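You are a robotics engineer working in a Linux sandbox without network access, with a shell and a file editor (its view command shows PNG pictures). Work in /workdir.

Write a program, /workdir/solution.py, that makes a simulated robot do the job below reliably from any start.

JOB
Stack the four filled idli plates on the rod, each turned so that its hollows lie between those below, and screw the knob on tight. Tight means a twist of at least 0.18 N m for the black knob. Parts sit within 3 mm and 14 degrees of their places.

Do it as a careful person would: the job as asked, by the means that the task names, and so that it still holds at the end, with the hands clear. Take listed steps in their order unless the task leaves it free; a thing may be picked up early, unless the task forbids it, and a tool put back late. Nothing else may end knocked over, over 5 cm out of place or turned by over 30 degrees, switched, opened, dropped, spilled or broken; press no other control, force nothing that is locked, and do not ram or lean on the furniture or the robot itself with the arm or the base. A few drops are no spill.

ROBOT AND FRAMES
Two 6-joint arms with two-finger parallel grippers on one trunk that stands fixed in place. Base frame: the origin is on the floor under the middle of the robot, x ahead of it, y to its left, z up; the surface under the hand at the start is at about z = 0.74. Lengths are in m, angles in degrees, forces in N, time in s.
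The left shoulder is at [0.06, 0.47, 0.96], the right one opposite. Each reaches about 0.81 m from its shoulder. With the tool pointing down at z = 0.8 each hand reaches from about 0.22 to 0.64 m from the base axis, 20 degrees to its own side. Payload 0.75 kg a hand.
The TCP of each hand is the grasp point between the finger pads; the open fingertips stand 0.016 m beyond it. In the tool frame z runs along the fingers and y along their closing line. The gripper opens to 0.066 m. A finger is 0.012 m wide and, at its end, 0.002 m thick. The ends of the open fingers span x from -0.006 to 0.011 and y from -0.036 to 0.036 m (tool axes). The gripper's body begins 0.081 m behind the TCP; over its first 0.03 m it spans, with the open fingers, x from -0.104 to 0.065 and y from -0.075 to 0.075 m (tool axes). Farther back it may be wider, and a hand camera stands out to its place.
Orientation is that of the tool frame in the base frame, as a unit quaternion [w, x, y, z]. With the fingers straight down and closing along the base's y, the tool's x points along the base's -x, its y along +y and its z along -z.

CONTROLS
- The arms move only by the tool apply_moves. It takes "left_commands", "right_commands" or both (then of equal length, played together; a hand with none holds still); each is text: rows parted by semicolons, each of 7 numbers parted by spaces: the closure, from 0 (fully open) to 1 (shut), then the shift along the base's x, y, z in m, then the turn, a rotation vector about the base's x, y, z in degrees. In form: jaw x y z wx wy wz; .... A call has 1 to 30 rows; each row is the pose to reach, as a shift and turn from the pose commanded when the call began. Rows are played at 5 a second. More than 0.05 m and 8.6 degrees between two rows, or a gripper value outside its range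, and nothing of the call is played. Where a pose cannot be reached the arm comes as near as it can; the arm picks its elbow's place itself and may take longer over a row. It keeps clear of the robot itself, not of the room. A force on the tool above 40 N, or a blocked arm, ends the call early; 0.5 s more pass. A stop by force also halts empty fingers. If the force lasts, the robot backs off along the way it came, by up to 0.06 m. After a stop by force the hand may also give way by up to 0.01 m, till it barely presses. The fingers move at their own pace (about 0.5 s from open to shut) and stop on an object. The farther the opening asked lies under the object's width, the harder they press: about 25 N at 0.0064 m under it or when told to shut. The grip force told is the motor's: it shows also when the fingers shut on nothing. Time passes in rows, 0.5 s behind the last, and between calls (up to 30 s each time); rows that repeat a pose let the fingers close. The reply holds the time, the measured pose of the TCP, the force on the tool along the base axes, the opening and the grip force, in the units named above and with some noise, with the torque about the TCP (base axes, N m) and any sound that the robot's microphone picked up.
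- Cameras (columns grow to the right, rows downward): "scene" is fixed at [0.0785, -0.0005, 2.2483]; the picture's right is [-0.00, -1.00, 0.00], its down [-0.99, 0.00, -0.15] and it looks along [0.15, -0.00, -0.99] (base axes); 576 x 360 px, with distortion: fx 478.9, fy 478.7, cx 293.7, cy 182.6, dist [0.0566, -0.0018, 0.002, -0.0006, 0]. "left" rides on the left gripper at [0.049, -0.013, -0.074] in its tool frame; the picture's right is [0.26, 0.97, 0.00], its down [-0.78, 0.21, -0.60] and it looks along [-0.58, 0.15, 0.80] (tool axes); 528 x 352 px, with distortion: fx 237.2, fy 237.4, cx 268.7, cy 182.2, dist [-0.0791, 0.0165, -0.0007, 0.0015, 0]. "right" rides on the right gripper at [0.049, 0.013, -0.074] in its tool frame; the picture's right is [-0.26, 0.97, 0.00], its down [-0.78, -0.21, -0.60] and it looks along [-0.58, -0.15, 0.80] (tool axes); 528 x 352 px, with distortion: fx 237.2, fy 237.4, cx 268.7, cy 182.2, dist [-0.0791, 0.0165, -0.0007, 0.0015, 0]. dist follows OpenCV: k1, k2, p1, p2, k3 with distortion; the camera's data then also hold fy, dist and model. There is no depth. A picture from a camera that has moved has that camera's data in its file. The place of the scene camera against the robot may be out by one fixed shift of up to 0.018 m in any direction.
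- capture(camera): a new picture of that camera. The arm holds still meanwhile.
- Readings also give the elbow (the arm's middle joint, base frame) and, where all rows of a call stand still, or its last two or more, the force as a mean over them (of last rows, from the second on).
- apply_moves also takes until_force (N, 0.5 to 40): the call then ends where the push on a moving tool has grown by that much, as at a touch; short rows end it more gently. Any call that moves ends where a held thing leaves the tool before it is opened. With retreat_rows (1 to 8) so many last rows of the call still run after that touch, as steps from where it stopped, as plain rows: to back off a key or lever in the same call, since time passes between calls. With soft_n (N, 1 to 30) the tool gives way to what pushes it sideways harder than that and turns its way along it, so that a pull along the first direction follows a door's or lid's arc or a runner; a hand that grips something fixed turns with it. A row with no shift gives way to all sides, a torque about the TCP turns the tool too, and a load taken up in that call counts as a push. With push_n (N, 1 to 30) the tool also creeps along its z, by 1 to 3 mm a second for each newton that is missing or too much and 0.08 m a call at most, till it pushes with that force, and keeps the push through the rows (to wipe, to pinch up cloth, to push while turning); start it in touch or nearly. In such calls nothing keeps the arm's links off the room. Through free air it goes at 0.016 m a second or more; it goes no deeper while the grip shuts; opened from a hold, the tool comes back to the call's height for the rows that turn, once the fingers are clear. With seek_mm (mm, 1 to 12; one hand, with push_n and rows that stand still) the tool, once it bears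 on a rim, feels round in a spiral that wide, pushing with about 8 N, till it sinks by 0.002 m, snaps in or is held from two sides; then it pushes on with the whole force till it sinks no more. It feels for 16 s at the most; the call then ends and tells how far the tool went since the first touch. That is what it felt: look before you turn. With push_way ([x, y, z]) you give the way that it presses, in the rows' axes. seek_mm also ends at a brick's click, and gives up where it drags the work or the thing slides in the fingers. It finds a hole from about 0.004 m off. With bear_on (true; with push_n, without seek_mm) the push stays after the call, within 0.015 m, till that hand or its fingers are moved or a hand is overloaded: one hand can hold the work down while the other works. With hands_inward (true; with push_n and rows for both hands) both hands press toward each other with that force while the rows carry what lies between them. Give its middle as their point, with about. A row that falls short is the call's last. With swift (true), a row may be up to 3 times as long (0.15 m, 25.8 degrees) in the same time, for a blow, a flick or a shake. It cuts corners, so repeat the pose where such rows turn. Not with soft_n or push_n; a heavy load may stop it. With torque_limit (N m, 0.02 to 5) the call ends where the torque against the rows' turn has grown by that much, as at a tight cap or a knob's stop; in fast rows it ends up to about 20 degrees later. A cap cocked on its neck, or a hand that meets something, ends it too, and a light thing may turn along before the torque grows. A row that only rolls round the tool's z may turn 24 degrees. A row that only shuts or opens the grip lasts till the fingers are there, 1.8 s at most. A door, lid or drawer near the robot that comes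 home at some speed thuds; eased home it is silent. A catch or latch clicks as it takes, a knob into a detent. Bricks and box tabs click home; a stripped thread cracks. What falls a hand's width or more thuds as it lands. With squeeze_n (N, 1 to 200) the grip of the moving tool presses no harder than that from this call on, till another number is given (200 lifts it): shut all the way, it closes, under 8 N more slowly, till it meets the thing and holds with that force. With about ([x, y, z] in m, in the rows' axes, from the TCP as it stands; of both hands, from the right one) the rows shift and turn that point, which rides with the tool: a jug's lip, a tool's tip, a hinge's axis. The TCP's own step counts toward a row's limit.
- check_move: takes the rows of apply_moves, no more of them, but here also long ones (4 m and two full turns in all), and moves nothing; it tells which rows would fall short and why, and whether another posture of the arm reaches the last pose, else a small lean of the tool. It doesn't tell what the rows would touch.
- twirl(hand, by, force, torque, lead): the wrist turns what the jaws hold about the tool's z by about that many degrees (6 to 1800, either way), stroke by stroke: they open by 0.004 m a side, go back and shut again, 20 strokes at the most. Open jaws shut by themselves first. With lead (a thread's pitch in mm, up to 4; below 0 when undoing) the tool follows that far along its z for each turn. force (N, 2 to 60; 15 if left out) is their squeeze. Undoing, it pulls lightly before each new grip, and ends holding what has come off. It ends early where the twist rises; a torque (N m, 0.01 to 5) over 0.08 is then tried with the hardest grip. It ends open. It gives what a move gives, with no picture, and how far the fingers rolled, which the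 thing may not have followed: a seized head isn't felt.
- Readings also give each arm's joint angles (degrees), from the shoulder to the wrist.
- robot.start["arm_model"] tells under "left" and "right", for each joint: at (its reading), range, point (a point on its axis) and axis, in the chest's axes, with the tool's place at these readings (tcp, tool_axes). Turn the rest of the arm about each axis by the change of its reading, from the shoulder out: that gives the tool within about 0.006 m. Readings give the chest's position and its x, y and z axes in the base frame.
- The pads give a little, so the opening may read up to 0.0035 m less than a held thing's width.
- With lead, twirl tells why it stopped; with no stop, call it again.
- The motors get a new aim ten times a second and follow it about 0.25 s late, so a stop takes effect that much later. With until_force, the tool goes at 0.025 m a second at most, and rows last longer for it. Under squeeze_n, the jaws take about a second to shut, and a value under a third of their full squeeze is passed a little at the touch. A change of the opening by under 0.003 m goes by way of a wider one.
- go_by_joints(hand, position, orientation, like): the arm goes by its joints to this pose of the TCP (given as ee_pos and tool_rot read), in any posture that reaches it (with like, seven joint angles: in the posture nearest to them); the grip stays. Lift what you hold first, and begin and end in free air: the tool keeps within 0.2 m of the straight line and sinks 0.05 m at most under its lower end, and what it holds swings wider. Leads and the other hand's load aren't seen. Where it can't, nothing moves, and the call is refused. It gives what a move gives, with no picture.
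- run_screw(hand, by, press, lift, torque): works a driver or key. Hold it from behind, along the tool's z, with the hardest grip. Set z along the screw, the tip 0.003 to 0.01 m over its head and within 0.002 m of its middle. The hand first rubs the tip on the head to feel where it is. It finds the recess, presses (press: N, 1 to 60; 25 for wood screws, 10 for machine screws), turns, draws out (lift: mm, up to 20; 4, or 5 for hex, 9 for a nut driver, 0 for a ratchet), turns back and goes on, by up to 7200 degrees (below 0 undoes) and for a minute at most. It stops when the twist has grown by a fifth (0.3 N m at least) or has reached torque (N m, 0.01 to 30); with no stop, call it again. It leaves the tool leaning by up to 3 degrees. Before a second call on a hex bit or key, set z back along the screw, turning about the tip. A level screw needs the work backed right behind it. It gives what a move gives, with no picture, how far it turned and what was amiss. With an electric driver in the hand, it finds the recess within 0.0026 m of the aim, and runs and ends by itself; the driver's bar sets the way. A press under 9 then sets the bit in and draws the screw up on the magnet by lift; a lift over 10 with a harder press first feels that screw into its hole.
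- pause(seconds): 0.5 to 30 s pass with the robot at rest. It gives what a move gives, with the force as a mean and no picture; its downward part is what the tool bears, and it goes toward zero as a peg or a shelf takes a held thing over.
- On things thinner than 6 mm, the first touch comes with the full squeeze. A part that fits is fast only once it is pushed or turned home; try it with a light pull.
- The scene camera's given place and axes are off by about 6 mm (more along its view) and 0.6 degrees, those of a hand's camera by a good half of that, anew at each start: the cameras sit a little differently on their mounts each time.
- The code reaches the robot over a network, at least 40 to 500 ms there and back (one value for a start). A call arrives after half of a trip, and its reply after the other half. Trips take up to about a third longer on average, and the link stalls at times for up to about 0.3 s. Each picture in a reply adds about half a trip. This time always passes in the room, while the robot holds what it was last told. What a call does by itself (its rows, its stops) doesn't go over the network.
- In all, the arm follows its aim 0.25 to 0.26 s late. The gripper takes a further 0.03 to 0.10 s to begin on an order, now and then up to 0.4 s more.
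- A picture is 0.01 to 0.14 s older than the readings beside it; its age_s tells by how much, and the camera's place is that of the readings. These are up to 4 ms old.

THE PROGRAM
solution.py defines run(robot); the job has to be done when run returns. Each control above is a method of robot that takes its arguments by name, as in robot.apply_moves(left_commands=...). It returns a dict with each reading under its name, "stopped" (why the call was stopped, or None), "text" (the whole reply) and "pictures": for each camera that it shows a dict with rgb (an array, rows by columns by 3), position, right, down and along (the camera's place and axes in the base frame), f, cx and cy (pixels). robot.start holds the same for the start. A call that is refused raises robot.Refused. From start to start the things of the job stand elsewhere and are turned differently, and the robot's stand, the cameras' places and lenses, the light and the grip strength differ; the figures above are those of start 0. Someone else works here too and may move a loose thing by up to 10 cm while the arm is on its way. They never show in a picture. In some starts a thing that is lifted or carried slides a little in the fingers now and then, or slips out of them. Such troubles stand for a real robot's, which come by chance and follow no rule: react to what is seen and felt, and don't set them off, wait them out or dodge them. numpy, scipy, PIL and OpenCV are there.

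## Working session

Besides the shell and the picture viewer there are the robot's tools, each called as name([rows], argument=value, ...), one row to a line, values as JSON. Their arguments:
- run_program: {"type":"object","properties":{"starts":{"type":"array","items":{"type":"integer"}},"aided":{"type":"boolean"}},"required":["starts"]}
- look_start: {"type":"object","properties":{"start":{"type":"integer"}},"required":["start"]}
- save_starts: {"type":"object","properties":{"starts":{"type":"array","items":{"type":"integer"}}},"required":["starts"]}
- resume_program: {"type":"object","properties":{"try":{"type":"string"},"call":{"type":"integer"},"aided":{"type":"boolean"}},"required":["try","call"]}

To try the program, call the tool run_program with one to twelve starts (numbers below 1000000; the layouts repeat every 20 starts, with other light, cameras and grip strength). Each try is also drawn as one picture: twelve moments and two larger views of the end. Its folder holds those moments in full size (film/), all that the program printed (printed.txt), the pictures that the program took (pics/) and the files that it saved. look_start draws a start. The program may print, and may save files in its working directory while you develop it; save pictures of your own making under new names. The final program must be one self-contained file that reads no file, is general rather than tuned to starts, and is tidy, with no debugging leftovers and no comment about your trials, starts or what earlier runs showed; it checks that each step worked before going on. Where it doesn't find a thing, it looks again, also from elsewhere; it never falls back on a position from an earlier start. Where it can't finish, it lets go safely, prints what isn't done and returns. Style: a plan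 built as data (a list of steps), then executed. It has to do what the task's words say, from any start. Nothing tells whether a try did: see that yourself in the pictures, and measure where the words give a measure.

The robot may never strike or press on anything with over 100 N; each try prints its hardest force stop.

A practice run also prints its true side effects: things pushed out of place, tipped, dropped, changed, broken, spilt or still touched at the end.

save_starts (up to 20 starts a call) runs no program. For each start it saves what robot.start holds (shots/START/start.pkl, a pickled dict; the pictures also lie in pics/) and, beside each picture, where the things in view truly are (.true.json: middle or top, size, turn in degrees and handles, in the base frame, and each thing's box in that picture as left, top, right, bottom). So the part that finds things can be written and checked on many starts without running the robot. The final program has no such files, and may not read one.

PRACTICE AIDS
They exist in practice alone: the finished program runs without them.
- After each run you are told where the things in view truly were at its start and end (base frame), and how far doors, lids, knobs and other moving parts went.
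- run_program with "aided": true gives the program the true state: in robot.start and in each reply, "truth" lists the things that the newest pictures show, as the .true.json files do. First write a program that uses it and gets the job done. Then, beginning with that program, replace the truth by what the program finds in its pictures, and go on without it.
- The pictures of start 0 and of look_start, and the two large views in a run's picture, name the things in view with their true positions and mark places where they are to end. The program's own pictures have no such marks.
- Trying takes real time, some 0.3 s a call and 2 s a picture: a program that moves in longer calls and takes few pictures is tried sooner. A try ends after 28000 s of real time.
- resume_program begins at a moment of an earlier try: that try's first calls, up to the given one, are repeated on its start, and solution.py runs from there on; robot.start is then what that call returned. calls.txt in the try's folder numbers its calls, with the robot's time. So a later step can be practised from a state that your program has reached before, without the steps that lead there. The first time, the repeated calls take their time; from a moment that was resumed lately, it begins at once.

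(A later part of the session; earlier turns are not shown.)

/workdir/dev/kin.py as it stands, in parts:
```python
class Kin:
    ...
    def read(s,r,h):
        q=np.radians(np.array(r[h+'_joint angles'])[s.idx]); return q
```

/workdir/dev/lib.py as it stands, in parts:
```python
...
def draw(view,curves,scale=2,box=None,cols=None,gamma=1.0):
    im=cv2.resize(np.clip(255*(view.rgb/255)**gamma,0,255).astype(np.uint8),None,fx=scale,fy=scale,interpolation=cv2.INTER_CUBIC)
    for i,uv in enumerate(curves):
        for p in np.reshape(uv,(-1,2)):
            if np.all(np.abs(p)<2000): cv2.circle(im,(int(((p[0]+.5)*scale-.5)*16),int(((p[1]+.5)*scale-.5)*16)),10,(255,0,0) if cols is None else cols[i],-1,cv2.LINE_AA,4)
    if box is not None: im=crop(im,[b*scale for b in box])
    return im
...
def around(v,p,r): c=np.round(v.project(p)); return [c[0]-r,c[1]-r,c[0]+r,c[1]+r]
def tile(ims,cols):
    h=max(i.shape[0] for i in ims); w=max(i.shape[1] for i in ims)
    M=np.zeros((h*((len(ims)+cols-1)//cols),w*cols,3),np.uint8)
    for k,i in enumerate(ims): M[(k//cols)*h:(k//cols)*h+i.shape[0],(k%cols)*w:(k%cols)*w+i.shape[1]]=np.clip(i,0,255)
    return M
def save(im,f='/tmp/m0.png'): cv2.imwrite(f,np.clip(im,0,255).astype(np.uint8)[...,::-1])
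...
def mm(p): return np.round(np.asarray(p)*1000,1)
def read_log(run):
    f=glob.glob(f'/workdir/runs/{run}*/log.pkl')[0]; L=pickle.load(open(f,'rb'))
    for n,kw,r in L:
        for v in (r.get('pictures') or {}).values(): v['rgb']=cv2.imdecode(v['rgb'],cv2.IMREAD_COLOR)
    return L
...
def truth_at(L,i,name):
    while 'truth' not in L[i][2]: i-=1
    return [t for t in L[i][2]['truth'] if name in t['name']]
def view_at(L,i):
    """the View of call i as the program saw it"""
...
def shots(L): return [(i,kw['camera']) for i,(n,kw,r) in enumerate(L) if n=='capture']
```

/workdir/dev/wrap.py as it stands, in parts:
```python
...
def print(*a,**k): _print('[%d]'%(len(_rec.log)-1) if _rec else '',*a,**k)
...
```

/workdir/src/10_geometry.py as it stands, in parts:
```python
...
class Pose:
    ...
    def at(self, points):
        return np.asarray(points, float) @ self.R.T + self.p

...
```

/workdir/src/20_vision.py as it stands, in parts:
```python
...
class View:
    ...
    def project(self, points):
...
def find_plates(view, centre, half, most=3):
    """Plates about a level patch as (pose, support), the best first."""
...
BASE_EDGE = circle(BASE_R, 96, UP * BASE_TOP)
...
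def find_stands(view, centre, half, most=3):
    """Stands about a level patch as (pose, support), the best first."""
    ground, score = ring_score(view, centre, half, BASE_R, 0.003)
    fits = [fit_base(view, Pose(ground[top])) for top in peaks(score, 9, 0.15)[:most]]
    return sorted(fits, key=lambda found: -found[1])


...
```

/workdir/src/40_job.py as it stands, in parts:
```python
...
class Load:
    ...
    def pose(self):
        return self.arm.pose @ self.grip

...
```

```bash
cd /workdir && cat src/30_arms.py
```

```text
# ---------------------------------------------------------------- arms

ROW_TIME, MOST_ROWS, ROW_TURN = 0.2, 28, 5.5
FAST, STEADY, SLOW = 0.16, 0.08, 0.02
OPEN, AJAR, SHUT = 0.0, 0.3, 1.0
# How far each joint surely trails its command before friction lets it follow.
PLAY = np.radians([0.06, 0.7, 0.35, 0.2, 0.2, 0.2])
# The joint angles within which the arm is neither stretched out nor near a stop or a dead point.
LOWEST = np.radians([-170, -95, 36, -168, 12, -168])
HIGHEST = np.radians([170, 66, 172, 168, 121, 168])
# The hand as balls (x, y, z, radius) in the tool frame.
FINGER_BALLS = np.array([[4, 3, 8, 9], [5, 5, -12, 14], [5, 12, -42, 24]]) / 1000
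PALM_BALLS = np.array([[0, -50, -98, 33], [0, 0, -98, 33], [0, 50, -98, 33], [43, -12, -92, 23],
                       [43, 12, -92, 23], [-45, 0, -112, 26], [-84, 0, -120, 33],
                       [0, 0, -148, 40], [0, 0, -200, 45]]) / 1000


class Rig:
    """The robot with its latest readings."""

    def __init__(self, robot):
        self.robot, self.readings = robot, robot.start
        self.arms = [Arm(self, "left"), Arm(self, "right")]

    def other(self, arm):
        return self.arms[arm is self.arms[0]]

    def call(self, control, **arguments):
        try:
            reply = getattr(self.robot, control)(**arguments)
        except self.robot.Refused as refusal:
            raise Trouble(f"{control} was refused: {refusal}")
        if "left_ee_pos" in reply:
            self.readings = reply
        return reply

    def capture(self, camera):
        return View(self.call("capture", camera=camera)["pictures"][camera])


class Arm:
    """One arm: its kinematics, its camera and its moves."""

    def __init__(self, rig, name):
        self.rig, self.name = rig, name
        start = rig.robot.start
        model = start["arm_model"][name]
        chest = Pose(start["chest position"], np.transpose(start["chest axes"]))
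        points = chest.at([model["point"][1], model["point"][3], model["point"][5], model["tcp"]])
        self.shoulder = points[0]
        self.upper, self.fore, self.hand = np.linalg.norm(np.diff(points, axis=0), axis=1)
        upper, level = points[1] - points[0], unit(at_height(points[2] - points[0], 0))
        self.crook = np.arctan2(upper @ level, upper[2]) - np.radians(model["at"][1])
        self.side = np.sign(self.shoulder[1])
        self.given_mount = self.pose.inverse() @ View(start["pictures"][name]).pose
        self.mount = self.given_mount
        self.slack, self.closure = np.zeros(6), OPEN

    def reading(self, key):
        return self.rig.readings[f"{self.name}_{key}"]

    @property
    def pose(self):
        w, x, y, z = self.reading("tool_rot")
        return Pose(self.reading("ee_pos"), Rotation.from_quat([x, y, z, w]).as_matrix())

    @property
    def joints(self):
        return self.inverse(self.pose)

    def outward(self, point):
        return bearing(point - self.shoulder)

    def links(self, joints):
        """The elbow, the wrist and the tool's pose."""
        swing, shoulder, elbow, twist, bend, roll = np.degrees(joints)
        fore = about_z(swing) @ about_y(shoulder + elbow)
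        tool = fore @ about_z(twist) @ about_y(bend) @ about_z(roll)
        elbow_at = self.shoulder + self.upper * (about_z(swing) @ about_y(shoulder + np.degrees(self.crook)))[:, 2]
        wrist_at = elbow_at + self.fore * fore[:, 2]
        return elbow_at, wrist_at, Pose(wrist_at + self.hand * tool[:, 2], tool)

    def forward(self, joints):
        return self.links(joints)[2]

    def inverse(self, pose):
        """The joint angles for a pose, elbow up; stretched out where it is too far."""
        wrist = pose.p - self.hand * pose.axis - self.shoulder
        span, swing = np.linalg.norm(wrist), np.radians(bearing(wrist))
        slope = np.arccos(wrist[2] / span)
        upper, fore = (slope + sign * np.arccos(np.clip((a * a + span * span - b * b) / (2 * a * span), -1, 1))
                       for sign, a, b in ((-1, self.upper, self.fore), (1, self.fore, self.upper)))
        hand = (turn([0, 0, swing]) @ turn([0, fore, 0])).T @ pose.R
        return np.array([swing, upper - self.crook, fore - upper + self.crook, np.arctan2(hand[1, 2], hand[0, 2]),
                         np.arccos(np.clip(hand[2, 2], -1, 1)), np.arctan2(hand[2, 1], -hand[2, 0])])

    def room(self, *poses):
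        """By how many degrees the joints stay inside their comfortable range at these poses."""
        joints = np.array([self.inverse(pose) for pose in poses])
        return np.degrees(min((joints - LOWEST).min(), (HIGHEST - joints).min()))

    def balls(self, joints):
        """The arm's bulk as rows of x, y, z and radius."""
        elbow, wrist, tool = self.links(joints)
        half = [0, self.reading("opening") / 2, 0, 0]
        hand = np.vstack([FINGER_BALLS + half, (FINGER_BALLS + half) * [1, -1, 1, 1], PALM_BALLS])
        limb = [elbow + (wrist - elbow) * share for share in (0, 0.2, 0.4, 0.6, 0.8)]
        return np.c_[np.vstack([tool.at(hand[:, :3]), limb]), np.r_[hand[:, 3], np.full(len(limb), 0.045)]]

    def aiming(self, eye, azimuth, tilt):
        """The tool pose that puts the camera at eye, facing the azimuth."""
        rotation = leaning(azimuth - bearing(leaning(0, tilt) @ self.mount.axis), tilt)
        return Pose(eye - rotation @ self.mount.p, rotation)

    def look(self):
        view = self.rig.capture(self.name)
        view.tool = view.pose @ self.given_mount.inverse()
        view.pose = view.tool @ self.mount
        for side in (-1, 1):
            view.hide(view.tool.at(on_finger(FINGER_HULL, side, self.reading("opening"))))
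        return view

    def straight(self, start, goal):
        """The joint path that takes the tool along a straight line."""
        twist = start.twist_to(goal)
        count = 2 + int(np.linalg.norm(twist[:3]) / 0.02 + np.degrees(np.linalg.norm(twist[3:])) / 8)
        return np.array([self.inverse(start.moved(twist * share)) for share in np.linspace(0, 1, count)])

    def sweeping(self, a, b):
        """The path between two sets of joint angles on which all joints move evenly."""
        return np.linspace(a, b, 2 + int(np.degrees(np.abs(b - a) * [3, 3, 2, 1, 1, 1]).max() / 6))

    def play(self, twists, **options):
        """Sends rows of twists from the commanded pose; returns the reply."""
        rows = [[self.closure, *twist[:3], *np.degrees(twist[3:])] for twist in twists]
        text = "; ".join(" ".join(f"{number:.5f}" for number in row) for row in rows)
        reply = self.rig.call("apply_moves", **{f"{self.name}_commands": text}, **options)
        if reply["stopped"]:
            self.slack = np.zeros(6)
        return reply

    def follow(self, path, speed):
        """Runs along a joint path, easing in and out and leading each joint by its play."""
        poses = [self.forward(joints) for joints in path]
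        steps = np.array([a.twist_to(b) for a, b in zip(poses, poses[1:])])
        effort = np.r_[0, np.cumsum(np.maximum(np.linalg.norm(steps[:, :3], axis=1) / (speed * ROW_TIME),
                                               np.degrees(np.linalg.norm(steps[:, 3:], axis=1)) / ROW_TURN) + 1e-9)]
        parts = int(np.ceil(1.25 * effort[-1] / MOST_ROWS))
        count = max(2, int(np.ceil(1.25 * effort[-1] / parts)))
        middles = (np.arange(count) + 0.5) / count
        shares = np.cumsum(np.minimum(np.minimum(middles, 1 - middles), 0.2))
        joints, slack = path[0], self.slack
        for part in range(parts):
            origin, twists = self.forward(joints + slack), []
            for share in (part + shares / shares[-1]) / parts:
                ahead = np.array([np.interp(share * effort[-1], effort, column) for column in path.T])
                joints, slack = ahead, np.clip(slack + 4 * (ahead - joints), -PLAY, PLAY)
                twists.append(origin.twist_to(self.forward(joints + slack)))
            stopped = self.play(twists)["stopped"]
            if stopped:
                raise Trouble(f"the {self.name} arm was stopped: {stopped}")
        self.slack = np.clip(joints + slack - self.joints, -PLAY, PLAY)

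    def move(self, goal, speed=STEADY):
        path = self.straight(self.pose, goal)
        if np.abs(np.diff(path, axis=0)).max() > np.radians(60) or path[-1, 2] < np.radians(15):
            raise Trouble(f"the {self.name} arm cannot get there in a straight line")
        self.follow(path, speed)

    def settle(self, goal, within=0.001, speed=STEADY):
        """Moves to a pose in free air and corrects till the readings agree with it."""
        for attempt in range(8):
            error = self.pose.twist_to(goal)
            distance, angle = np.linalg.norm(error[:3]), np.degrees(np.linalg.norm(error[3:]))
            if distance < within and angle < max(0.6, 400 * within):
                break
            self.move(goal, SLOW if attempt else speed)

    def grip(self, closure, **options):
        """Opens or shuts the fingers; returns their opening."""
        self.closure = closure
        self.play([np.zeros(6)] * 4, **options)
        return self.reading("opening")
```

```bash
cd /workdir && cat src/40_job.py src/50_plan.py
```

```text
# ---------------------------------------------------------------- the job

TABLE_MIDDLE, TABLE_HALF = np.array([0.44, 0.0, TABLE_Z]), (0.26, 0.66)
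TRAY_RIM_Z, PLATFORM_FRONT, PLATFORM_Z = 0.753, 0.18, 0.83
# The point of the pads that goes on the axis of what they grip, and their lowest corner.
PAD, PAD_CORNER = np.array([0.003, 0.0, 0.006]), np.array([0.011, 0.0, 0.016])
# The least lean at which the rod misses the hand as a plate goes down, by its place in the stack.
LEAST_TILT = (52, 38, 22, 22)
APPROACH, HOVER = 0.09, 0.045
PLATE_BALLS = np.c_[np.vstack([circle(0.066, 12, -0.004 * UP)[0], 0 * UP]), np.full(13, 0.016)]
PLATE_HULL = np.vstack([circle(PLATE_R + 0.003, 24)[0], circle(0.07, 24, -0.016 * UP)[0]])


def straddling(azimuth, tilt, corner):
    """The tool's pose round the upright axis of a frame, its lowest corner at this height."""
    rotation = leaning(azimuth, tilt)
    return Pose(UP * (corner + (rotation @ (PAD - PAD_CORNER))[2]) - rotation @ PAD, rotation)


def backed_off(arm, hold, distance):
    """A hold drawn back along the camera's line of sight, and a little up."""
    return hold.shifted(distance * unit(unit(hold.at(arm.mount.p)) + 0.2 * UP))


def turned_like(pose, other, period):
    """The same pose, of a thing that repeats itself every period degrees, turned nearest to other."""
    offset = bearing((other.R.T @ pose.R)[:, 0])
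    return Pose(pose.p, pose.R @ about_z(wrap(offset, period) - offset))


def plate_height(place):
    """How high the plate at this place in the stack (from 0) sits over the stand's foot."""
    return COLLAR_TOP + HUB_FOOT + place * PLATE_PITCH


def see_plate(view, guess, half=0.0):
    """The plate at the guess, or within half of it, or None."""
    found = [fit_plate(view, guess)]
    if found[0][1] < 0.7:
        found += find_plates(view, guess.p, max(half, 0.025))
    found = [pose for pose, support in found if support > 0.6 and abs(pose.p[2] - guess.p[2]) < 0.045]
    return turned_like(min(found, key=lambda pose: apart(pose.p, guess.p)), guess, 90) if found else None


def need(thing, complaint):
    if thing is None:
        raise Trouble(complaint)
    return thing


class Load:
    """What a hand holds: where it sits in the hand, and where it came from."""

    def __init__(self, arm, grip, balls):
        self.arm, self.grip, self.balls = arm, grip, balls
        self.home, self.width, self.on_rod = arm.pose, arm.reading("opening"), False

    @property
    def pose(self):
        return self.arm.pose @ self.grip

    def tool_for(self, pose):
        return pose @ self.grip.inverse()

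    def held(self):
        return self.arm.reading("opening") > 0.5 * self.width


class Job:
    def __init__(self, robot):
        self.rig = Rig(robot)
        self.arms = self.rig.arms
        self.stand, self.plates, self.knob = None, [], None
        self.stacked, self.knob_on, self.load = 0, False, None

    # ------------------------------------------------------------ keeping clear

    def obstacles(self):
        """What stands on the table, as upright cylinders (middle, radius, top)."""
        plates, found = [plate.p for plate in self.plates], []
        if self.stand is not None:
            foot = self.stand.p
            found += [(foot, BASE_R, TABLE_Z + 0.02), (foot, 0.01, TABLE_Z + ROD_TOP)]
            plates += [foot + UP * plate_height(self.stacked - 1)] * (self.stacked > 0)
            found += [(foot, HEAD_R, TABLE_Z + ROD_TOP + KNOB_TOP)] * self.knob_on
        if self.knob is not None:
            found.append((self.knob.p, HEAD_R, self.knob.p[2] + KNOB_TOP))
        for middle in plates:
            found += [(middle, PLATE_R, middle[2]), (middle, HUB_R, middle[2] + HUB_TOP)]
        return found

    def clearance(self, arm, joints, besides=None, other_joints=None):
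        """How far the arm and its load stay from everything but what stands at besides."""
        balls = arm.balls(joints)
        if self.load and self.load.arm is arm:
            carried = (arm.forward(joints) @ self.load.grip).at(self.load.balls[:, :3])
            balls = np.vstack([balls, np.c_[carried, self.load.balls[:, 3]]])
        points, radii = balls[:, :3], balls[:, 3]
        gaps = [points[:, 2] - TRAY_RIM_Z + 0.012 * (besides is not None),
                np.maximum(points[:, 0] - PLATFORM_FRONT, points[:, 2] - PLATFORM_Z)]
        gaps += [np.hypot(np.maximum(apart(points, middle) - radius, 0), np.maximum(points[:, 2] - top, 0))
                 for middle, radius, top in self.obstacles() if besides is None or apart(middle, besides) > 0.02]
        other = self.rig.other(arm)
        theirs = other.balls(other.joints if other_joints is None else other_joints)
        if self.load and self.load.arm is other:
            theirs = np.vstack([theirs, np.c_[self.load.pose.at(self.load.balls[:, :3]), self.load.balls[:, 3]]])
        gaps.append((np.linalg.norm(points[:, None] - theirs[:, :3], axis=2) - theirs[:, 3]).min(1))
        return (np.min(gaps, 0) - radii).min()

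    def travel(self, arm, goal):
        """Takes an empty hand to a pose by the first way that keeps clear."""
        start, end = arm.joints, arm.inverse(goal)
        if np.abs(end - start).max() < np.radians(3):
            return
        back = np.radians([0, -1, 0.3, 0, 0, 0])
        ways = [[start, start + a * back, end + b * back, end]
                for a, b in ((0, 0), (0, 12), (12, 0), (12, 12), (12, 30), (30, 12), (30, 30))]
        ways += [[start, start + a * back, arm.inverse(self.rest(arm)), end + a * back, end] for a in (0, 20)]
        wanted = min(0.03, self.clearance(arm, start) - 0.002, self.clearance(arm, end) - 0.002)
        rated = []
        for way in ways:
            path = np.vstack([arm.sweeping(a, b) for a, b in zip(way, way[1:])])
            rated.append((min(self.clearance(arm, joints) for joints in path), path))
            if rated[-1][0] >= wanted:
                break
        gap, path = max(rated, key=lambda way: way[0])
        if gap < min(wanted, 0.008):
            raise Trouble(f"the {arm.name} arm has no clear way")
        arm.follow(path, FAST)

    def rest(self, arm):
        place = np.array([0.12, 0.25 * arm.side, 1.02])
        return Pose(place, leaning(arm.outward(place), 0))

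    def park(self, *arms):
        for arm in arms:
            self.travel(arm, self.rest(arm))

    # ------------------------------------------------------------ finding things

    def calibrate(self):
        """Finds how each hand camera sits, from where it shows the open fingers."""
        for arm in self.arms:
            views = [View(self.rig.robot.start["pictures"][arm.name])]
            arm.grip(OPEN)
            for place in ([0.36, 0.3, 1.05], [0.4, 0.2, 1.05]):
                self.travel(arm, Pose(place * np.array([1, arm.side, 1]), leaning(-15 * arm.side, 25)))
                views.append(self.rig.capture(arm.name))
                for view in views:
                    view.pose = arm.given_mount
                shift, support = fit_fingers(views, arm.reading("opening"))
                if support > 0.5:
                    break
            else:
                raise Trouble(f"the {arm.name} camera does not show its fingers")
            arm.mount = arm.given_mount.shifted(-shift)
            self.park(arm)

    def overviews(self):
        """Pictures of the table: from the scene camera, then from the hands."""
        self.park(*self.arms)
        view = self.rig.capture("scene")
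        for arm in self.arms:
            for *middle, radius in arm.balls(arm.joints):
                view.hide(circle(radius, 8, middle)[0])
        yield view
        for arm in self.arms:
            for x, y, azimuth in ((0.24, 0.48, 0), (0.26, 0.26, -10), (0.3, 0.14, -35)):
                self.travel(arm, arm.aiming(np.array([x, y * arm.side, 1.12]), azimuth * arm.side, 0))
                yield arm.look()
            self.park(arm)

    def see_stand(self, view, near, half):
        """The stand's pose, turned like its top plate if it has one, or None."""
        if not self.stacked:
            found = [pose for pose, support in find_stands(view, at_height(near, TABLE_Z), half) if support > 0.5]
            return found[0] if found else None
        height = UP * plate_height(self.stacked - 1)
        found = [Pose(pose.at(-height), pose.R)
                 for pose, support in find_plates(view, at_height(near, TABLE_Z) + height, half, 6) if support > 0.6]
        found = [pose for pose in found if abs(pose.p[2] - TABLE_Z) < 0.035]
        return min(found, key=lambda pose: apart(pose.p, near) + 3 * abs(pose.p[2] - TABLE_Z), default=None)

    def survey(self):
        """Finds the stand and the plates that are not on it yet."""
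        stand, plates = None, []
        for view in self.overviews():
            if stand is None:
                stand = self.see_stand(view, *((self.stand.p, 0.14) if self.stacked else (TABLE_MIDDLE, TABLE_HALF)))
            for plate, support in find_plates(view, at_height(TABLE_MIDDLE, TRAY_Z + HUB_FOOT), TABLE_HALF, 10):
                if support > 0.7 and all(apart(plate.p, other.p) > 0.06 for other in plates):
                    plates.append(Pose(at_height(plate.p, TRAY_Z + HUB_FOOT), about_z(plate.yaw)))
            loose = [plate for plate in plates if stand is None or apart(plate.p, stand.p) > 0.08]
            if stand is not None and len(loose) >= PLATES - self.stacked:
                self.stand, self.plates = Pose(at_height(stand.p, TABLE_Z), about_z(stand.yaw)), loose
                return
        raise Trouble("the stand was not found" if stand is None else "not all plates were found")

    def look_down_on(self, arm, point):
        """A picture of what lies at a point, from above on the arm's side."""
        options = [arm.aiming(point + UP * height - 0.1 * heading(azimuth), azimuth, tilt)
                   for height in (0.22, 0.27) for tilt in (0, 12, 24)
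                   for azimuth in arm.outward(point) + np.array([0, 30, -30])]
        clear = (pose for pose in options if arm.room(pose) > 0 and self.clearance(arm, arm.inverse(pose)) > 0.03)
        self.travel(arm, need(next(clear, None), f"the {arm.name} hand cannot look there"))
        return arm.look()

    def stations(self, arm, distance, height, tilt, holding=()):
        """Poses from which the arm's camera faces the rod, by azimuth, clear of the other arm's poses."""
        other, found = self.rig.other(arm), {}
        for azimuth in arm.outward(self.stand.p) + np.arange(-60, 61, 10):
            pose = arm.aiming(self.stand.p + UP * height - distance * heading(azimuth), azimuth, tilt)
            if arm.room(pose) > 0 and all(abs(wrap(azimuth - bearing(tool.axis))) > 65 for tool in holding) and all(
                    self.clearance(arm, arm.inverse(pose), other_joints=joints) > 0.03
                    for joints in [other.inverse(tool) for tool in holding] or [None]):
                found[azimuth] = pose
        return found

    def station_pair(self, arm, distance, height, tilt, holding):
        """Two stations that see the rod from well apart, or None."""
        found = self.stations(arm, distance, height, tilt, holding)
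        pairs = [(a, b) for a, b in itertools.combinations(found, 2) if b - a > 45]
        if not pairs:
            return None
        pair = min(pairs, key=lambda p: abs(p[1] - p[0] - 75) + 0.2 * abs(np.mean(p) - arm.outward(self.stand.p)))
        return [found[azimuth] for azimuth in pair[::int(-arm.side)]]

    # ------------------------------------------------------------ the stand

    def awkwardness(self, places):
        """How far each place is from where one hand can screw upright and both can stack."""
        near, far = np.sort([apart(places, arm.shoulder) for arm in self.arms], axis=0)
        cost = np.maximum(near - 0.51, 0) + np.maximum(far - 0.63, 0)
        for plate in self.plates:
            cost = cost + 2 * np.maximum(0.18 - np.abs(places[..., 1] - plate.p[1]), 0)
        return cost

    def place_stand(self):
        """Draws the empty stand along the gap between the trays till both arms reach over it."""
        if self.stacked:
            return
        places = grid(self.stand.p, 0.26, 0.004).reshape(-1, 3)
        places = places[places[:, 0] > min(plate.p[0] for plate in self.plates) - 0.035]
        place = places[np.argmin(self.awkwardness(places) + 0.05 * apart(places, self.stand.p))]
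        if self.awkwardness(self.stand.p) < self.awkwardness(place) + 0.018:
            return
        arm = min(self.arms, key=lambda arm: apart(self.stand.p, arm.shoulder))
        self.park(self.rig.other(arm))
        found = self.stations(arm, 0.2, 0.32, 18)
        azimuth = min(found, key=lambda a: abs(a - arm.outward(self.stand.p)), default=None)
        self.travel(arm, found[need(azimuth, "no hand can look at the stand")])
        view = arm.look()
        stand = need(self.see_stand(view, self.stand.p, 0.13), "the stand is not where it was seen")
        self.stand = Pose(at_height(stand.p, TABLE_Z))
        shift = at_height(place - stand.p, 0)
        holds = [(straddling(azimuth, tilt, 0.145).shifted(0.008 * heading(azimuth)), azimuth, tilt)
                 for tilt in (35, 45, 55, 65) for azimuth in arm.outward(stand.p) + np.arange(-45, 46, 15)]
        hold, azimuth, _ = max(holds, key=lambda h: min(15, arm.room(
            stand @ h[0], (stand @ h[0]).shifted(shift + 0.02 * UP))) - 0.1 * h[2] - 0.02 * abs(h[1] - azimuth))
        self.travel(arm, (stand @ hold).shifted(0.02 * UP - 0.07 * heading(azimuth)))
        across, offsets, plain = sight_rod(arm.look(), stand, 0.12, 0.185, 0.025, 5)
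        if plain < 0.25:
            raise Trouble("the rod is not in front of the fingers")
        tool = (stand @ hold).shifted(across * offsets.mean())
        arm.settle(tool.shifted(-0.04 * heading(azimuth)), 0.003)
        arm.settle(tool, 0.003)
        if not 0.5 * ROD_R < arm.grip(SHUT) < 3 * ROD_R:
            self.let_go(arm)
            raise Trouble("the fingers missed the rod")
        self.load = Load(arm, arm.pose.inverse() @ stand, np.array([[0, 0, 0.1, 0.0]]))
        start = arm.pose
        arm.settle(start.shifted(0.018 * UP), 0.004, SLOW)
        arm.settle(start.shifted(shift + 0.018 * UP), 0.004, STEADY / 2)
        arm.settle(start.shifted(shift + 0.002 * UP), 0.003, SLOW)
        arm.move(arm.pose.shifted(-0.004 * UP), SLOW)
        self.stand = Pose(at_height(self.load.pose.p, TABLE_Z))
        self.let_go(arm)
        self.survey()
        if apart(self.stand.p, place) > 0.04:
            raise Trouble("the stand did not end up where it was put")

    # ------------------------------------------------------------ taking and letting go

    def plan_carry(self, arm, thing, corner, azimuths, tilts, swings, heights, watch):
        """Picks how to hold a thing and how far to swing it round on its way over the rod.

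        heights are those over the stand's foot at which it hovers and ends. Returns the hold,
        the swing and the other arm's two stations.
        """
        options = []
        for azimuth, tilt, swing in itertools.product(azimuths, tilts, swings):
            aside = [abs(wrap(azimuth - arm.outward(thing.p))), abs(wrap(azimuth + swing - arm.outward(self.stand.p)))]
            if max(aside) > 75:
                continue
            hold = straddling(azimuth, tilt, corner)
            poses = [thing.unturned() @ backed_off(arm, hold, APPROACH), thing.unturned() @ hold,
                     hold.shifted(at_height(thing.p, TABLE_Z + heights[0]))]
            poses += [Pose(self.stand.p + UP * height, about_z(swing)) @ hold for height in heights]
            room = arm.room(*poses)
            if room > 0:
                options.append((min(room, 18) - 0.04 * sum(aside) - 0.3 * tilt, hold, swing, poses))
        for _, hold, swing, poses in sorted(options, key=lambda option: -option[0]):
            legs = [arm.straight(a, b) for a, b in zip(poses, poses[1:])]
            path = np.vstack(legs)
            if arm.room(*map(arm.forward, path)) < 0 or np.abs(np.diff(path, axis=0)).max() > np.radians(30):
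                continue
            if min(self.clearance(arm, joints, thing.p) for joints in np.vstack(legs[:2])) < 0.008:
                continue
            stations = self.station_pair(self.rig.other(arm), *watch, poses[3:])
            if stations:
                return hold, swing, stations
        raise Trouble(f"the {arm.name} arm finds no way to carry it to the rod")

    def take(self, arm, thing, hold, see, width, balls):
        """Comes down on a thing, looking again at each stage, and grips it."""
        self.travel(arm, thing.unturned() @ backed_off(arm, hold, APPROACH))
        for distance in (0.04, 0.012, 0, 0, 0, 0):
            seen = need(see(arm.look(), thing), "it is not where it was seen")
            if apart(seen.p, thing.p) > 0.03:
                raise Trouble("it has been moved")
            thing = seen
            goal = thing.unturned() @ backed_off(arm, hold, distance)
            if distance == 0 and np.linalg.norm(goal.p - arm.pose.p) < 0.0015:
                break
            arm.settle(goal, 0.003 if distance else 0.001, 2 * SLOW)
        if abs(arm.grip(SHUT) - width) > 0.004:
            self.let_go(arm)
            raise Trouble("the fingers did not close on it")
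        view = arm.look()
        self.load = Load(arm, view.tool.inverse() @ (see(view, thing) or thing), balls)

    def carry(self, swing, height, see):
        """Lifts the load level, checks the hold and brings it over the rod."""
        load, arm = self.load, self.load.arm
        level = about_z(load.pose.yaw)
        arm.move(arm.pose.shifted(0.04 * UP), 2 * SLOW)
        arm.settle(load.tool_for(Pose(at_height(load.pose.p, TABLE_Z + height), level)), 0.006)
        self.check_hold(see)
        arm.settle(load.tool_for(Pose(self.stand.p + UP * height, about_z(swing) @ level)), 0.004)
        self.check_hold(see)

    def check_hold(self, see):
        """Follows a small slide of the load in the fingers, and objects to a large one."""
        load = self.load
        if not load.held():
            raise Trouble("it slipped out of the fingers")
        view = load.arm.look()
        seen = see(view, view.tool @ load.grip)
        if seen is not None:
            load.grip = view.tool.inverse() @ seen

    def let_go(self, arm):
        """Opens the fingers and draws them back."""
        self.load = None
        arm.grip(AJAR)
        tool = arm.pose
        arm.move(tool.shifted(0.012 * UP - 0.015 * tool.axis), SLOW)
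        arm.closure = OPEN
        arm.move(tool.shifted(0.012 * UP - 0.07 * tool.axis))

    # ------------------------------------------------------------ the plates

    def stack_plate(self, place):
        """Threads the nearest plate on the rod, turned half a hollow from the one below."""
        if self.stacked > place:
            return
        self.place_stand()
        index = min(range(len(self.plates)), key=lambda i: apart(self.plates[i].p, self.stand.p)
                    + (self.plates[i].p[1] < self.stand.p[1]))
        arm = min(self.arms, key=lambda arm: apart(self.plates[index].p, arm.shoulder))
        observer = self.rig.other(arm)
        self.park(observer)
        view = self.look_down_on(arm, self.plates[index].p)
        plate = self.plates[index] = need(see_plate(view, self.plates[index], 0.11), "the plate was not found")
        swings = np.arange(-120, 121, 15)
        if place:
            swings = wrap(self.stand.yaw + STAGGER - plate.yaw, 90) + np.array([-90, 0, 90])
        hover = ROD_TOP + HUB_FOOT + HOVER
        hold, swing, stations = self.plan_carry(
            arm, plate, 0.003, arm.outward(plate.p) + np.arange(-70, 71, 10), LEAST_TILT[place] + np.array([0, 8, 16]),
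            swings, (hover, plate_height(place)), (0.24, hover + 0.1, 27))
        self.take(arm, plate, hold, see_plate, 2 * HUB_R, PLATE_BALLS)
        del self.plates[index]
        self.carry(swing, hover, see_plate)
        stand, seen = self.find_rod(observer, stations)
        seat = Pose(stand.at(UP * plate_height(place)), stand.R @ about_z(STAGGER))
        seat = turned_like(seat, seen, 90) if place else Pose(seat.p, seat.unturned().R @ about_z(seen.yaw))
        seen = self.lower_plate(observer, seen, seat, ROD_TOP + HUB_FOOT - plate_height(place))
        self.stand = Pose(at_height(self.load.pose.p, TABLE_Z), about_z(self.load.pose.yaw))
        self.stacked += 1
        self.let_go(arm)
        seen = need(see_plate(observer.look(), seen), "the plate does not show on the stand")
        print("SEAT", np.round(seat.inverse().at(seen.p) * 1000, 1), round(wrap(seen.yaw - seat.yaw, 90), 1))

    def find_rod(self, observer, stations):
        """Sights the rod under the held plate from two sides.

        Returns the stand's pose and the plate's as the observer sees them from where it stays.
        """
        low = (plate_height(self.stacked - 1) + HUB_TOP if self.stacked else COLLAR_TOP) + 0.004
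        high = ROD_TOP - 0.002
        rows, values, yaws = [], [], []
        for station in stations:
            self.travel(observer, station)
            view = observer.look()
            plate = need(see_plate(view, self.load.pose, 0.06), "the held plate does not show")
            view.hide(plate.at(PLATE_HULL))
            stand = need(self.see_stand(view, self.stand.p, 0.12), "the stand does not show under the plate")
            across, offsets, plain = sight_rod(view, stand, low, high, 0.004 if self.stacked else 0.01,
                                               1.5 if self.stacked else 4)
            print("ROD", np.round(offsets * 1000, 1), round(plain, 2))
            if plain < 0.2:
                raise Trouble("the rod does not show under the plate")
            stand, across = plate.inverse() @ stand, across @ plate.R
            for height, offset in zip((low, high), offsets):
                rows.append(np.r_[across, (height - ROD_TOP) * across] / 0.0002)
                values.append((stand.at(UP * height) @ across + offset) / 0.0002)
            doubt = np.repeat([0.003, 0.006 if self.stacked else 0.03], 3)
            rows += list(np.diag(1 / doubt))
            values += list(np.r_[stand.at(UP * ROD_TOP), stand.axis] / doubt)
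            yaws.append(stand.yaw)
            print("  local", np.round(stand.at(UP * ROD_TOP) * 1000, 1), np.round(np.degrees(stand.axis[:2]), 1), round(stand.yaw % 90, 1))
        tip, axis = np.linalg.lstsq(np.array(rows), np.array(values), rcond=None)[0].reshape(2, 3)
        print("  fused", np.round(tip * 1000, 1), np.round(np.degrees(axis[:2]), 1))
        yaw = yaws[1] + wrap(yaws[0] - yaws[1], 90) / 2
        return plate @ Pose(tip - ROD_TOP * unit(axis), turn(tipping(UP, axis)) @ about_z(yaw)), plate

    def lower_plate(self, observer, seen, seat, entry):
        """Steers the held plate over the rod's tip, entry above its seat, and down the rod."""
        load, arm = self.load, self.load.arm

        def steer(height, free):
            before = load.pose
            goal = load.tool_for(before.moved(seen.twist_to(Pose(seat.at(UP * height), seat.R))))
            if free:
                arm.settle(goal, 0.0006, 2 * SLOW)
            else:
                arm.move(goal, 1.5 * SLOW)
            now = need(see_plate(observer.look(), seen.moved(before.twist_to(load.pose))), "the held plate is lost")
            print("  steer %.1f" % (height * 1000), np.round(seat.inverse().at(now.p) * 1000, 1), np.round(np.degrees(seat.twist_to(now)[3:]), 1), arm.reading("wrist_force"))
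            return now, seat.inverse() @ now

        seen, local = steer(entry + 0.025, True)
        for _ in range(6):
            seen, local = steer(entry + 0.006, True)
            if apart(local.at(-HUB_FOOT * UP), 0) < 0.001 and local.tilt < 1.2 and abs(local.yaw) < 3:
                break
        else:
            raise Trouble("the plate does not come to rest over the rod")
        load.on_rod = True
        stages = np.r_[entry - 0.008, np.linspace(entry - 0.02, 0.004, 2 + int(entry / 0.028)), -0.003]
        for height in stages:
            for _ in range(3):
                seen, local = steer(height, False)
                if local.p[2] < max(height + 0.005, 0.002):
                    break
            else:
                raise Trouble("the plate does not go down the rod")
        return seen


# ---------------------------------------------------------------- the plan

PLAN = [
    ("check the hand cameras", Job.calibrate, ()),
    ("find the stand and the plates", Job.survey, ()),
    ("bring the stand within reach", Job.place_stand, ()),
    *((f"stack plate {place + 1}", Job.stack_plate, (place,)) for place in range(PLATES)),
]


def run(robot):
    job = Job(robot)
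    for name, step, arguments in PLAN:
        print("==", name, job.rig.readings["t"])
        step(job, *arguments)
```

```bash
cd /workdir && cat dev/lib.py dev/wrap.py
```

```text
import glob,json,pickle,sys,os,time
for f in sorted(glob.glob('/workdir/src/*.py')): exec(compile(open(f).read(),f,'exec'))
np.set_printoptions(precision=2,suppress=True,linewidth=200)
def load(f):
    r=pickle.load(open(f,'rb')); return View(list(r['pictures'].values())[0]),r
def draw(view,curves,scale=2,box=None,cols=None,gamma=1.0):
    im=cv2.resize(np.clip(255*(view.rgb/255)**gamma,0,255).astype(np.uint8),None,fx=scale,fy=scale,interpolation=cv2.INTER_CUBIC)
    for i,uv in enumerate(curves):
        for p in np.reshape(uv,(-1,2)):
            if np.all(np.abs(p)<2000): cv2.circle(im,(int(((p[0]+.5)*scale-.5)*16),int(((p[1]+.5)*scale-.5)*16)),10,(255,0,0) if cols is None else cols[i],-1,cv2.LINE_AA,4)
    if box is not None: im=crop(im,[b*scale for b in box])
    return im
def crop(im,b):
    b=[int(round(x)) for x in b]; P=1500
    return np.pad(im,((P,P),(P,P),(0,0)))[b[1]+P:b[3]+P,b[0]+P:b[2]+P].copy()
def around(v,p,r): c=np.round(v.project(p)); return [c[0]-r,c[1]-r,c[0]+r,c[1]+r]
def tile(ims,cols):
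    h=max(i.shape[0] for i in ims); w=max(i.shape[1] for i in ims)
    M=np.zeros((h*((len(ims)+cols-1)//cols),w*cols,3),np.uint8)
    for k,i in enumerate(ims): M[(k//cols)*h:(k//cols)*h+i.shape[0],(k%cols)*w:(k%cols)*w+i.shape[1]]=np.clip(i,0,255)
    return M
def save(im,f='/tmp/m0.png'): cv2.imwrite(f,np.clip(im,0,255).astype(np.uint8)[...,::-1])
def things(st): return json.load(open(f'/workdir/shots/{st}/pics/000_scene.true.json'))['things']
def start(st): return pickle.load(open(f'/workdir/shots/{st}/start.pkl','rb'))
def mm(p): return np.round(np.asarray(p)*1000,1)
def read_log(run):
    f=glob.glob(f'/workdir/runs/{run}*/log.pkl')[0]; L=pickle.load(open(f,'rb'))
    for n,kw,r in L:
        for v in (r.get('pictures') or {}).values(): v['rgb']=cv2.imdecode(v['rgb'],cv2.IMREAD_COLOR)
    return L
class EndOfLog(BaseException): pass
class Replay:
    class Refused(Exception): pass
    def __init__(s,L,upto=None): s.L=L; s.start=L[0][2]; s.i=0; s.upto=upto or len(L)-1
    def __getattr__(s,name):
        def f(**kw):
            s.i+=1
            if s.i>s.upto or s.L[s.i][0]!=name: raise EndOfLog(f'call {s.i}: wanted {name}')
            return s.L[s.i][2]
        return f
def truth_at(L,i,name):
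    while 'truth' not in L[i][2]: i-=1
    return [t for t in L[i][2]['truth'] if name in t['name']]
def view_at(L,i):
    """the View of call i as the program saw it"""
    if not hasattr(view_at,'c') or view_at.c[0] is not L:
        g=Rig(Replay(L))
        for a in g.arms:
            vs=[View(L[0][2]['pictures'][a.name])]+[View(r['pictures'][a.name]) for n,kw,r in L if n=='capture' and kw['camera']==a.name][:1]
            for v in vs: v.pose=a.given_mount
            a.mount=a.given_mount.shifted(-fit_fingers(vs,0.066)[0])
        view_at.c=(L,g)
    g=view_at.c[1]; cam=L[i][1]['camera']
    if cam=='scene': return View(L[i][2]['pictures'][cam])
    j=i
    while 'left_ee_pos' not in L[j][2]: j-=1
    g.readings=L[j][2]; g.robot.i=i-1
    return g.arms[cam=='right'].look()
def shots(L): return [(i,kw['camera']) for i,(n,kw,r) in enumerate(L) if n=='capture']

# ---- development wrapper: records every reply for replay, prints the truth
import pickle as _pickle, traceback as _tb
class _Rec:
    def __init__(s,robot):
        s._r=robot; s.start=robot.start; s.Refused=robot.Refused; s.log=[]; s.truth=None
        s._keep('start',{},robot.start)
    def _keep(s,name,kw,r):
        r=dict(r)
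        if r.get('pictures'):
            r['pictures']={k:{**v,'rgb':cv2.imencode('.png',np.asarray(v['rgb']))[1]} for k,v in r['pictures'].items()}
        if 'truth' in r: s.truth=r['truth']
        s.log.append((name,kw,r))
    def __getattr__(s,name):
        def f(**kw):
            r=getattr(s._r,name)(**kw); s._keep(name,kw,r)
            if r.get('stopped'): print('  [%d] stopped:'%(len(s.log)-1),r['stopped'])
            return r
        return f
_run=run; _print=print; _rec=None
def print(*a,**k): _print('[%d]'%(len(_rec.log)-1) if _rec else '',*a,**k)
def run(robot):
    global _rec
    _rec=_Rec(robot)
    try: _run(_rec)
    except Exception: _print(_tb.format_exc())
    _pickle.dump(_rec.log,open('log.pkl','wb'))
```

```bash
cd /workdir && ls runs runs/010_start4 && cat runs/010_start4/printed.txt && cat shots/4/pics/000_scene.true.json | head -150
```

```text
runs:
002_start3
003_start3
004_start3
004_start6
005_start14
006_start15
007_start14
008_start14
009_start4
010_start4

runs/010_start4:
calls.txt
film
film.png
log.pkl
pics
printed.txt
solution.py
[0] == check the hand cameras 0.0
[8] == find the stand and the plates 16.9
[9] == bring the stand within reach 16.9
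[31] == stack plate 1 56.6
[56] ROD [1.4 3.2] 0.7
[56]   local [-14.7  -4.2 -80.4] [-6.6  1.6] 43.3
[58] ROD [-0.4 -3.6] 0.54
[58]   local [ -8.2  -0.4 -71.2] [-4.3  2. ] 42.1
[58]   fused [ -7.1  -5.7 -75.4] [-3.9  0.6]
[60]   steer 181.0 [  0.3   1.5 179.5] [-0.   0.1  0.3] [0.8, 1.6, 1.0]
[69]   steer 162.0 [  0.6   0.2 161.5] [-0.2 -0.2  0.1] [5.6, -7.6, -6.1]
[71]   steer 148.0 [  1.7   1.1 155.4] [-0.4 -0.5  0.4] [1.8, -0.5, 3.7]
[73]   steer 148.0 [  0.6   1.  147.7] [ 0.  -0.3  0. ] [-6.1, 4.5, 1.1]
[75]   steer 136.0 [  0.5   0.6 134.5] [ 0.3 -0.1  0.1] [2.0, -2.5, 3.1]
[77]   steer 114.0 [  1.    1.7 112.2] [ 0.4 -0.1  0.2] [1.7, -2.0, 2.9]
[79]   steer 92.0 [ 1.4  1.9 91.5] [ 0.1 -0.   0.3] [2.3, -1.5, 3.4]
[81]   steer 70.0 [ 1.7  2.1 66.7] [0.2 0.  0.5] [0.7, -1.3, 2.6]
[83]   steer 48.0 [ 0.1  2.1 46.7] [ 0.1 -0.1 -0.3] [-0.3, 1.6, 3.4]
[85]   steer 26.0 [-0.4  2.1 25. ] [ 0.1  0.2 -0.1] [-3.6, 3.2, 4.1]
[87]   steer 4.0 [0.  1.2 4.9] [-0.2 -0.1  0.1] [-4.3, 6.0, 5.7]
[89]   steer -3.0 [-0.8 -2.1  4.6] [-0.2 -0.1 -0.3] [-8.5, 9.6, 13.6]
[91]   steer -3.0 [-1.2 -3.4  4.5] [-0.2 -0.1 -0.8] [0.7, 2.1, 13.8]
[93]   steer -3.0 [-1.2 -3.5  4.6] [-0.2 -0.2 -0.9] [1.5, 1.8, 18.4]
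Traceback (most recent call last):
  File "solution.py", line 1121, in run
    try: _run(_rec)
         ~~~~^^^^^^
  File "solution.py", line 1096, in run
    step(job, *arguments)
    ~~~~^^^^^^^^^^^^^^^^^
  File "solution.py", line 1008, in stack_plate
    seen = self.lower_plate(observer, seen, seat, ROD_TOP + HUB_FOOT - plate_height(place))
  File "solution.py", line 1078, in lower_plate
    raise Trouble("the plate does not go down the rod")
<run_path>.Trouble: the plate does not go down the rod

{"time_s": 0.0, "things": [{"name": "idli stand rod", "centre": [0.519, 0.038, 0.835], "size": [0.116, 0.116, 0.19], "yaw": -97.0, "tilt": 0, "foot_top_z": [0.74, 0.93], "box": [342, 187, 379, 224]}, {"name": "idli plate", "centre": [0.368, 0.448, 0.762], "size": [0.164, 0.164, 0.036], "yaw": 103.0, "tilt": 0, "foot_top_z": [0.744, 0.78], "box": [399, 56, 452, 109]}, {"name": "idli plate", "centre": [0.379, 0.249, 0.762], "size": [0.164, 0.164, 0.036], "yaw": 125.0, "tilt": 0, "foot_top_z": [0.744, 0.78], "box": [354, 101, 407, 153]}, {"name": "idli plate", "centre": [0.393, -0.171, 0.762], "size": [0.164, 0.164, 0.036], "yaw": 156.0, "tilt": 0, "foot_top_z": [0.744, 0.78], "box": [257, 193, 311, 247]}, {"name": "idli plate", "centre": [0.403, -0.37, 0.762], "size": [0.164, 0.164, 0.036], "yaw": 114.0, "tilt": 0, "foot_top_z": [0.744, 0.78], "box": [210, 239, 264, 295]}, {"name": "black knob", "centre": [0.326, -0.274, 0.76], "size": [0.032, 0.032, 0.033], "yaw": 93.0, "tilt": 0, "foot_top_z": [0.744, 0.777], "box": [239, 222, 249, 232]}, {"name": "long brown tray", "centre": [0.398, -0.271, 0.746], "size": [0.39, 0.2, 0.013], "yaw": -87.0, "tilt": 0, "foot_top_z": [0.74, 0.753], "box": [195, 184, 326, 310]}, {"name": "long green tray", "centre": [0.374, 0.349, 0.746], "size":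 [0.39, 0.2, 0.013], "yaw": -87.0, "tilt": 0, "foot_top_z": [0.74, 0.753], "box": [338, 43, 467, 169]}]}
```

View /workdir/start0/pics/000_scene.png

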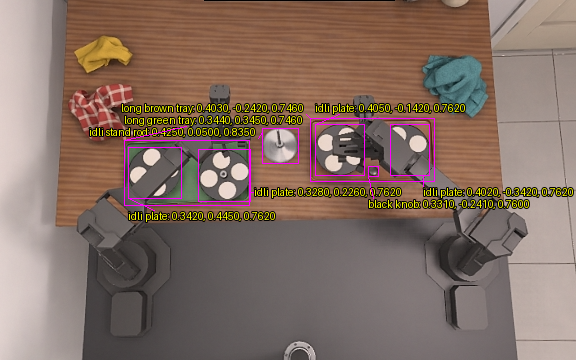

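```bash
cd /workdir && cat > /tmp/a.py <<'E'
exec(open('/workdir/dev/lib.py').read())
L=read_log('010')
for i in (56,58,69,85,87,89,93):
    print(i,[ (t['name'],t['centre'],t['tilt'],t['yaw'],t['foot_top_z']) for t in L[i][2]['truth'] if 'rod' in t['name'] or ('plate' in t['name'] and abs(t['centre'][1])<0.12)])
ims=[]
for i in (56,58,69,93):
    v=view_at(L,i); ims.append(draw(v,[],scale=1.5))
save(tile(ims,2))
E
python3 /tmp/a.py
```

```text
56 [('idli stand rod', [0.37, 0.064, 0.835], 0, -96.0, [0.74, 0.93]), ('idli plate', [0.375, 0.076, 1.0], 4, 138.0, [0.976, 1.024])]
58 [('idli stand rod', [0.37, 0.064, 0.835], 0, -96.0, [0.74, 0.93]), ('idli plate', [0.375, 0.077, 1.0], 4, 138.0, [0.975, 1.024])]
69 [('idli stand rod', [0.37, 0.064, 0.835], 0, -96.0, [0.74, 0.93]), ('idli plate', [0.37, 0.065, 0.945], 0, 138.0, [0.926, 0.963])]
85 [('idli stand rod', [0.368, 0.066, 0.835], 0, -96.0, [0.74, 0.93]), ('idli plate', [0.368, 0.066, 0.808], 0, 138.0, [0.789, 0.827])]
87 [('idli stand rod', [0.368, 0.067, 0.835], 0, -95.0, [0.74, 0.93]), ('idli plate', [0.368, 0.066, 0.788], 0, 138.0, [0.77, 0.806])]
89 [('idli stand rod', [0.37, 0.064, 0.835], 0, -96.0, [0.74, 0.93]), ('idli plate', [0.37, 0.063, 0.788], 0, 138.0, [0.77, 0.806])]
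93 [('idli stand rod', [0.371, 0.062, 0.835], 0, -96.0, [0.74, 0.93]), ('idli plate', [0.371, 0.062, 0.788], 0, 137.0, [0.77, 0.806])]
```

View /tmp/m0.png

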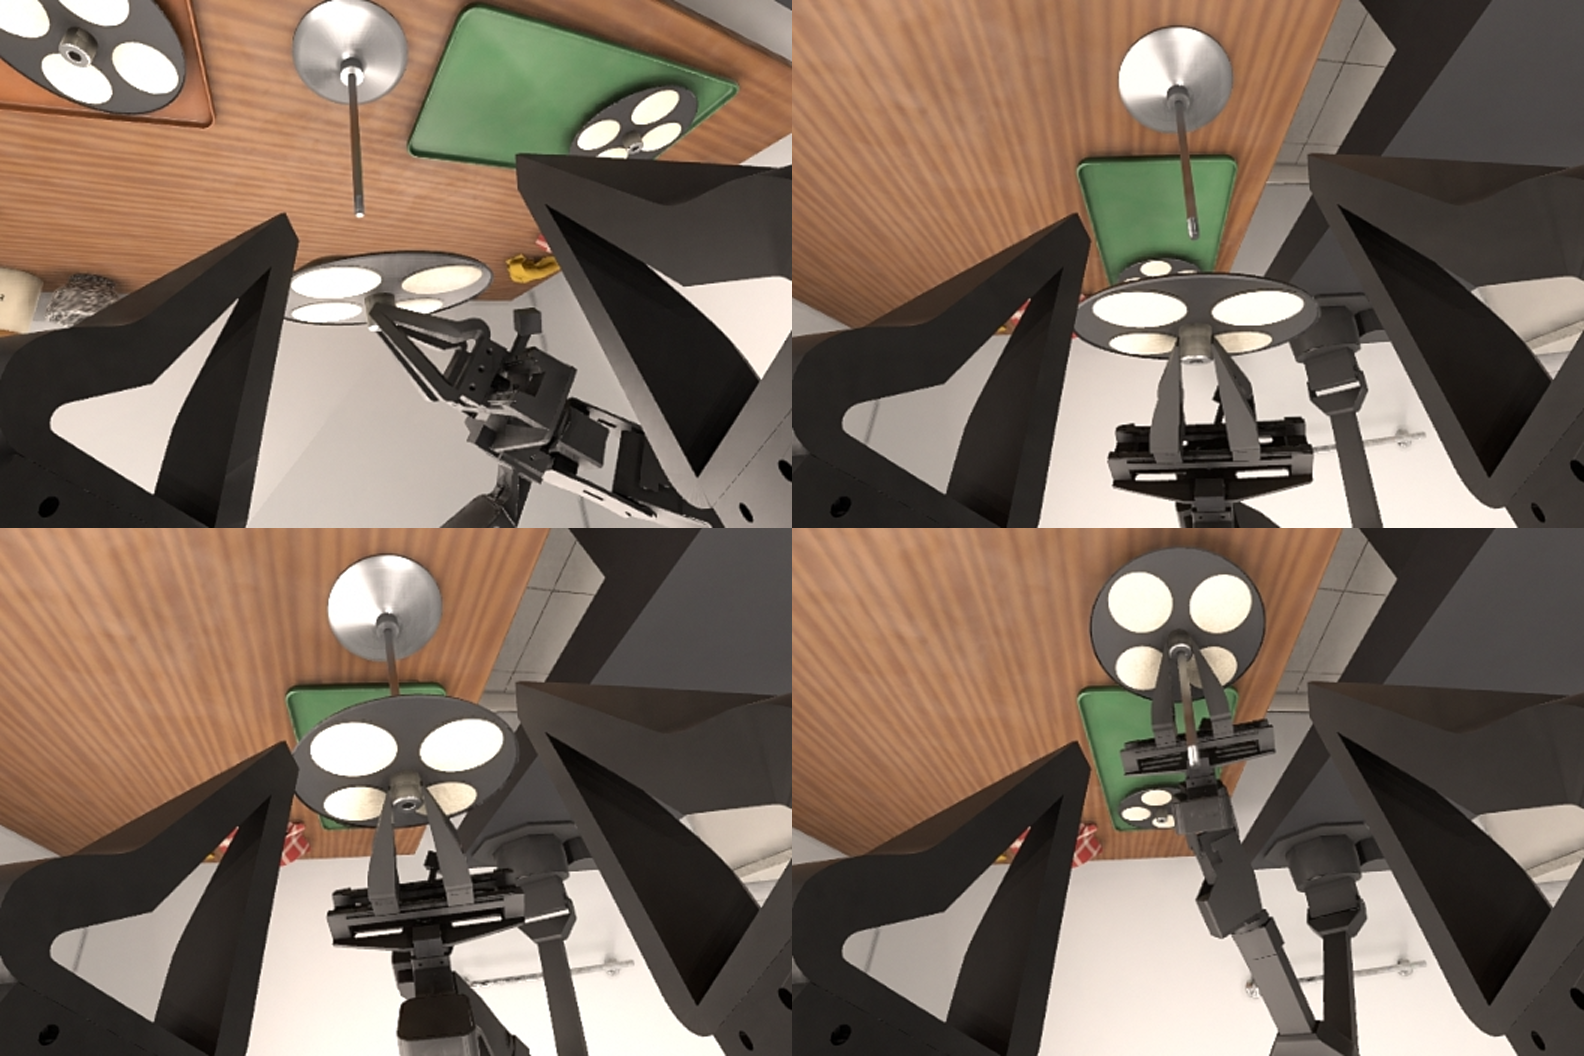

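```bash
cd /workdir && cat > /tmp/a.py <<'E'
exec(open('/workdir/dev/lib.py').read())
L=read_log('010')
ims=[]
for i,c in shots(L):
    if c=='scene' or i>75: continue
    v=view_at(L,i)
    t=truth_at(L,i,'rod')
    if not t: continue
    p=np.array(t[0]['centre']); p[2]=0.74
    f=find_stands(v,p,0.04)
    if f and f[0][1]>0.5:
        s=f[0][0]
        pl=[(q,sp) for q,sp in find_plates(v,np.array([0.4,0,0.758]),(0.2,0.5),4) if sp>0.7 and q.p[2]<0.8]
        print(i,c,mm(s.p-p),round(f[0][1],2),'range',mm(np.linalg.norm(s.p-v.pose.p)),'plates z',[mm(q.p[2]-0.758) for q,_ in pl])
        if len(ims)<6: ims.append(draw(v,[v.project(s.at(BASE_EDGE[0]))],scale=5,box=around(v,s.p,52)))
save(tile(ims,3))
E
python3 /tmp/a.py
```

```text
3 left [  1.3   9.1 -15.9] 0.94 range 517.4 plates z []
7 right [-13.8   3.4  -6.2] 0.82 range 553.6 plates z []
11 left [ 6.2  6.8 -7.2] 0.88 range 385.3 plates z [np.float64(-17.7)]
13 left [ 4.1  1.9 -6.5] 0.73 range 262.6 plates z []
35 left [-33.3   0.8  -8.6] 0.58 range 376.7 plates z [np.float64(-4.4)]
39 left [-66.5   0.8   1.4] 0.56 range 322.2 plates z [np.float64(-2.1)]
41 left [-49.2   2.1   2.8] 0.51 range 291.3 plates z [np.float64(-1.7)]
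45 left [-78.5 -36.1  -3.6] 0.61 range 324.0 plates z [np.float64(-1.6)]
47 left [29.8 42.3 -4. ] 0.52 range 243.1 plates z [np.float64(-1.7)]
56 right [-13.9 -23.  -26.4] 0.54 range 427.6 plates z [np.float64(-11.4), np.float64(-24.1)]
58 right [-13.8   4.8   7.6] 0.83 range 408.0 plates z []
60 right [-13.7   4.2   8.6] 0.91 range 407.0 plates z []
69 right [-14.    4.7   8.8] 0.94 range 406.7 plates z []
71 right [-14.    3.7   9.3] 0.92 range 406.2 plates z []
73 right [-13.    3.9   9. ] 0.92 range 406.6 plates z []
75 right [-14.    3.9   9.2] 0.95 range 406.3 plates z []
```

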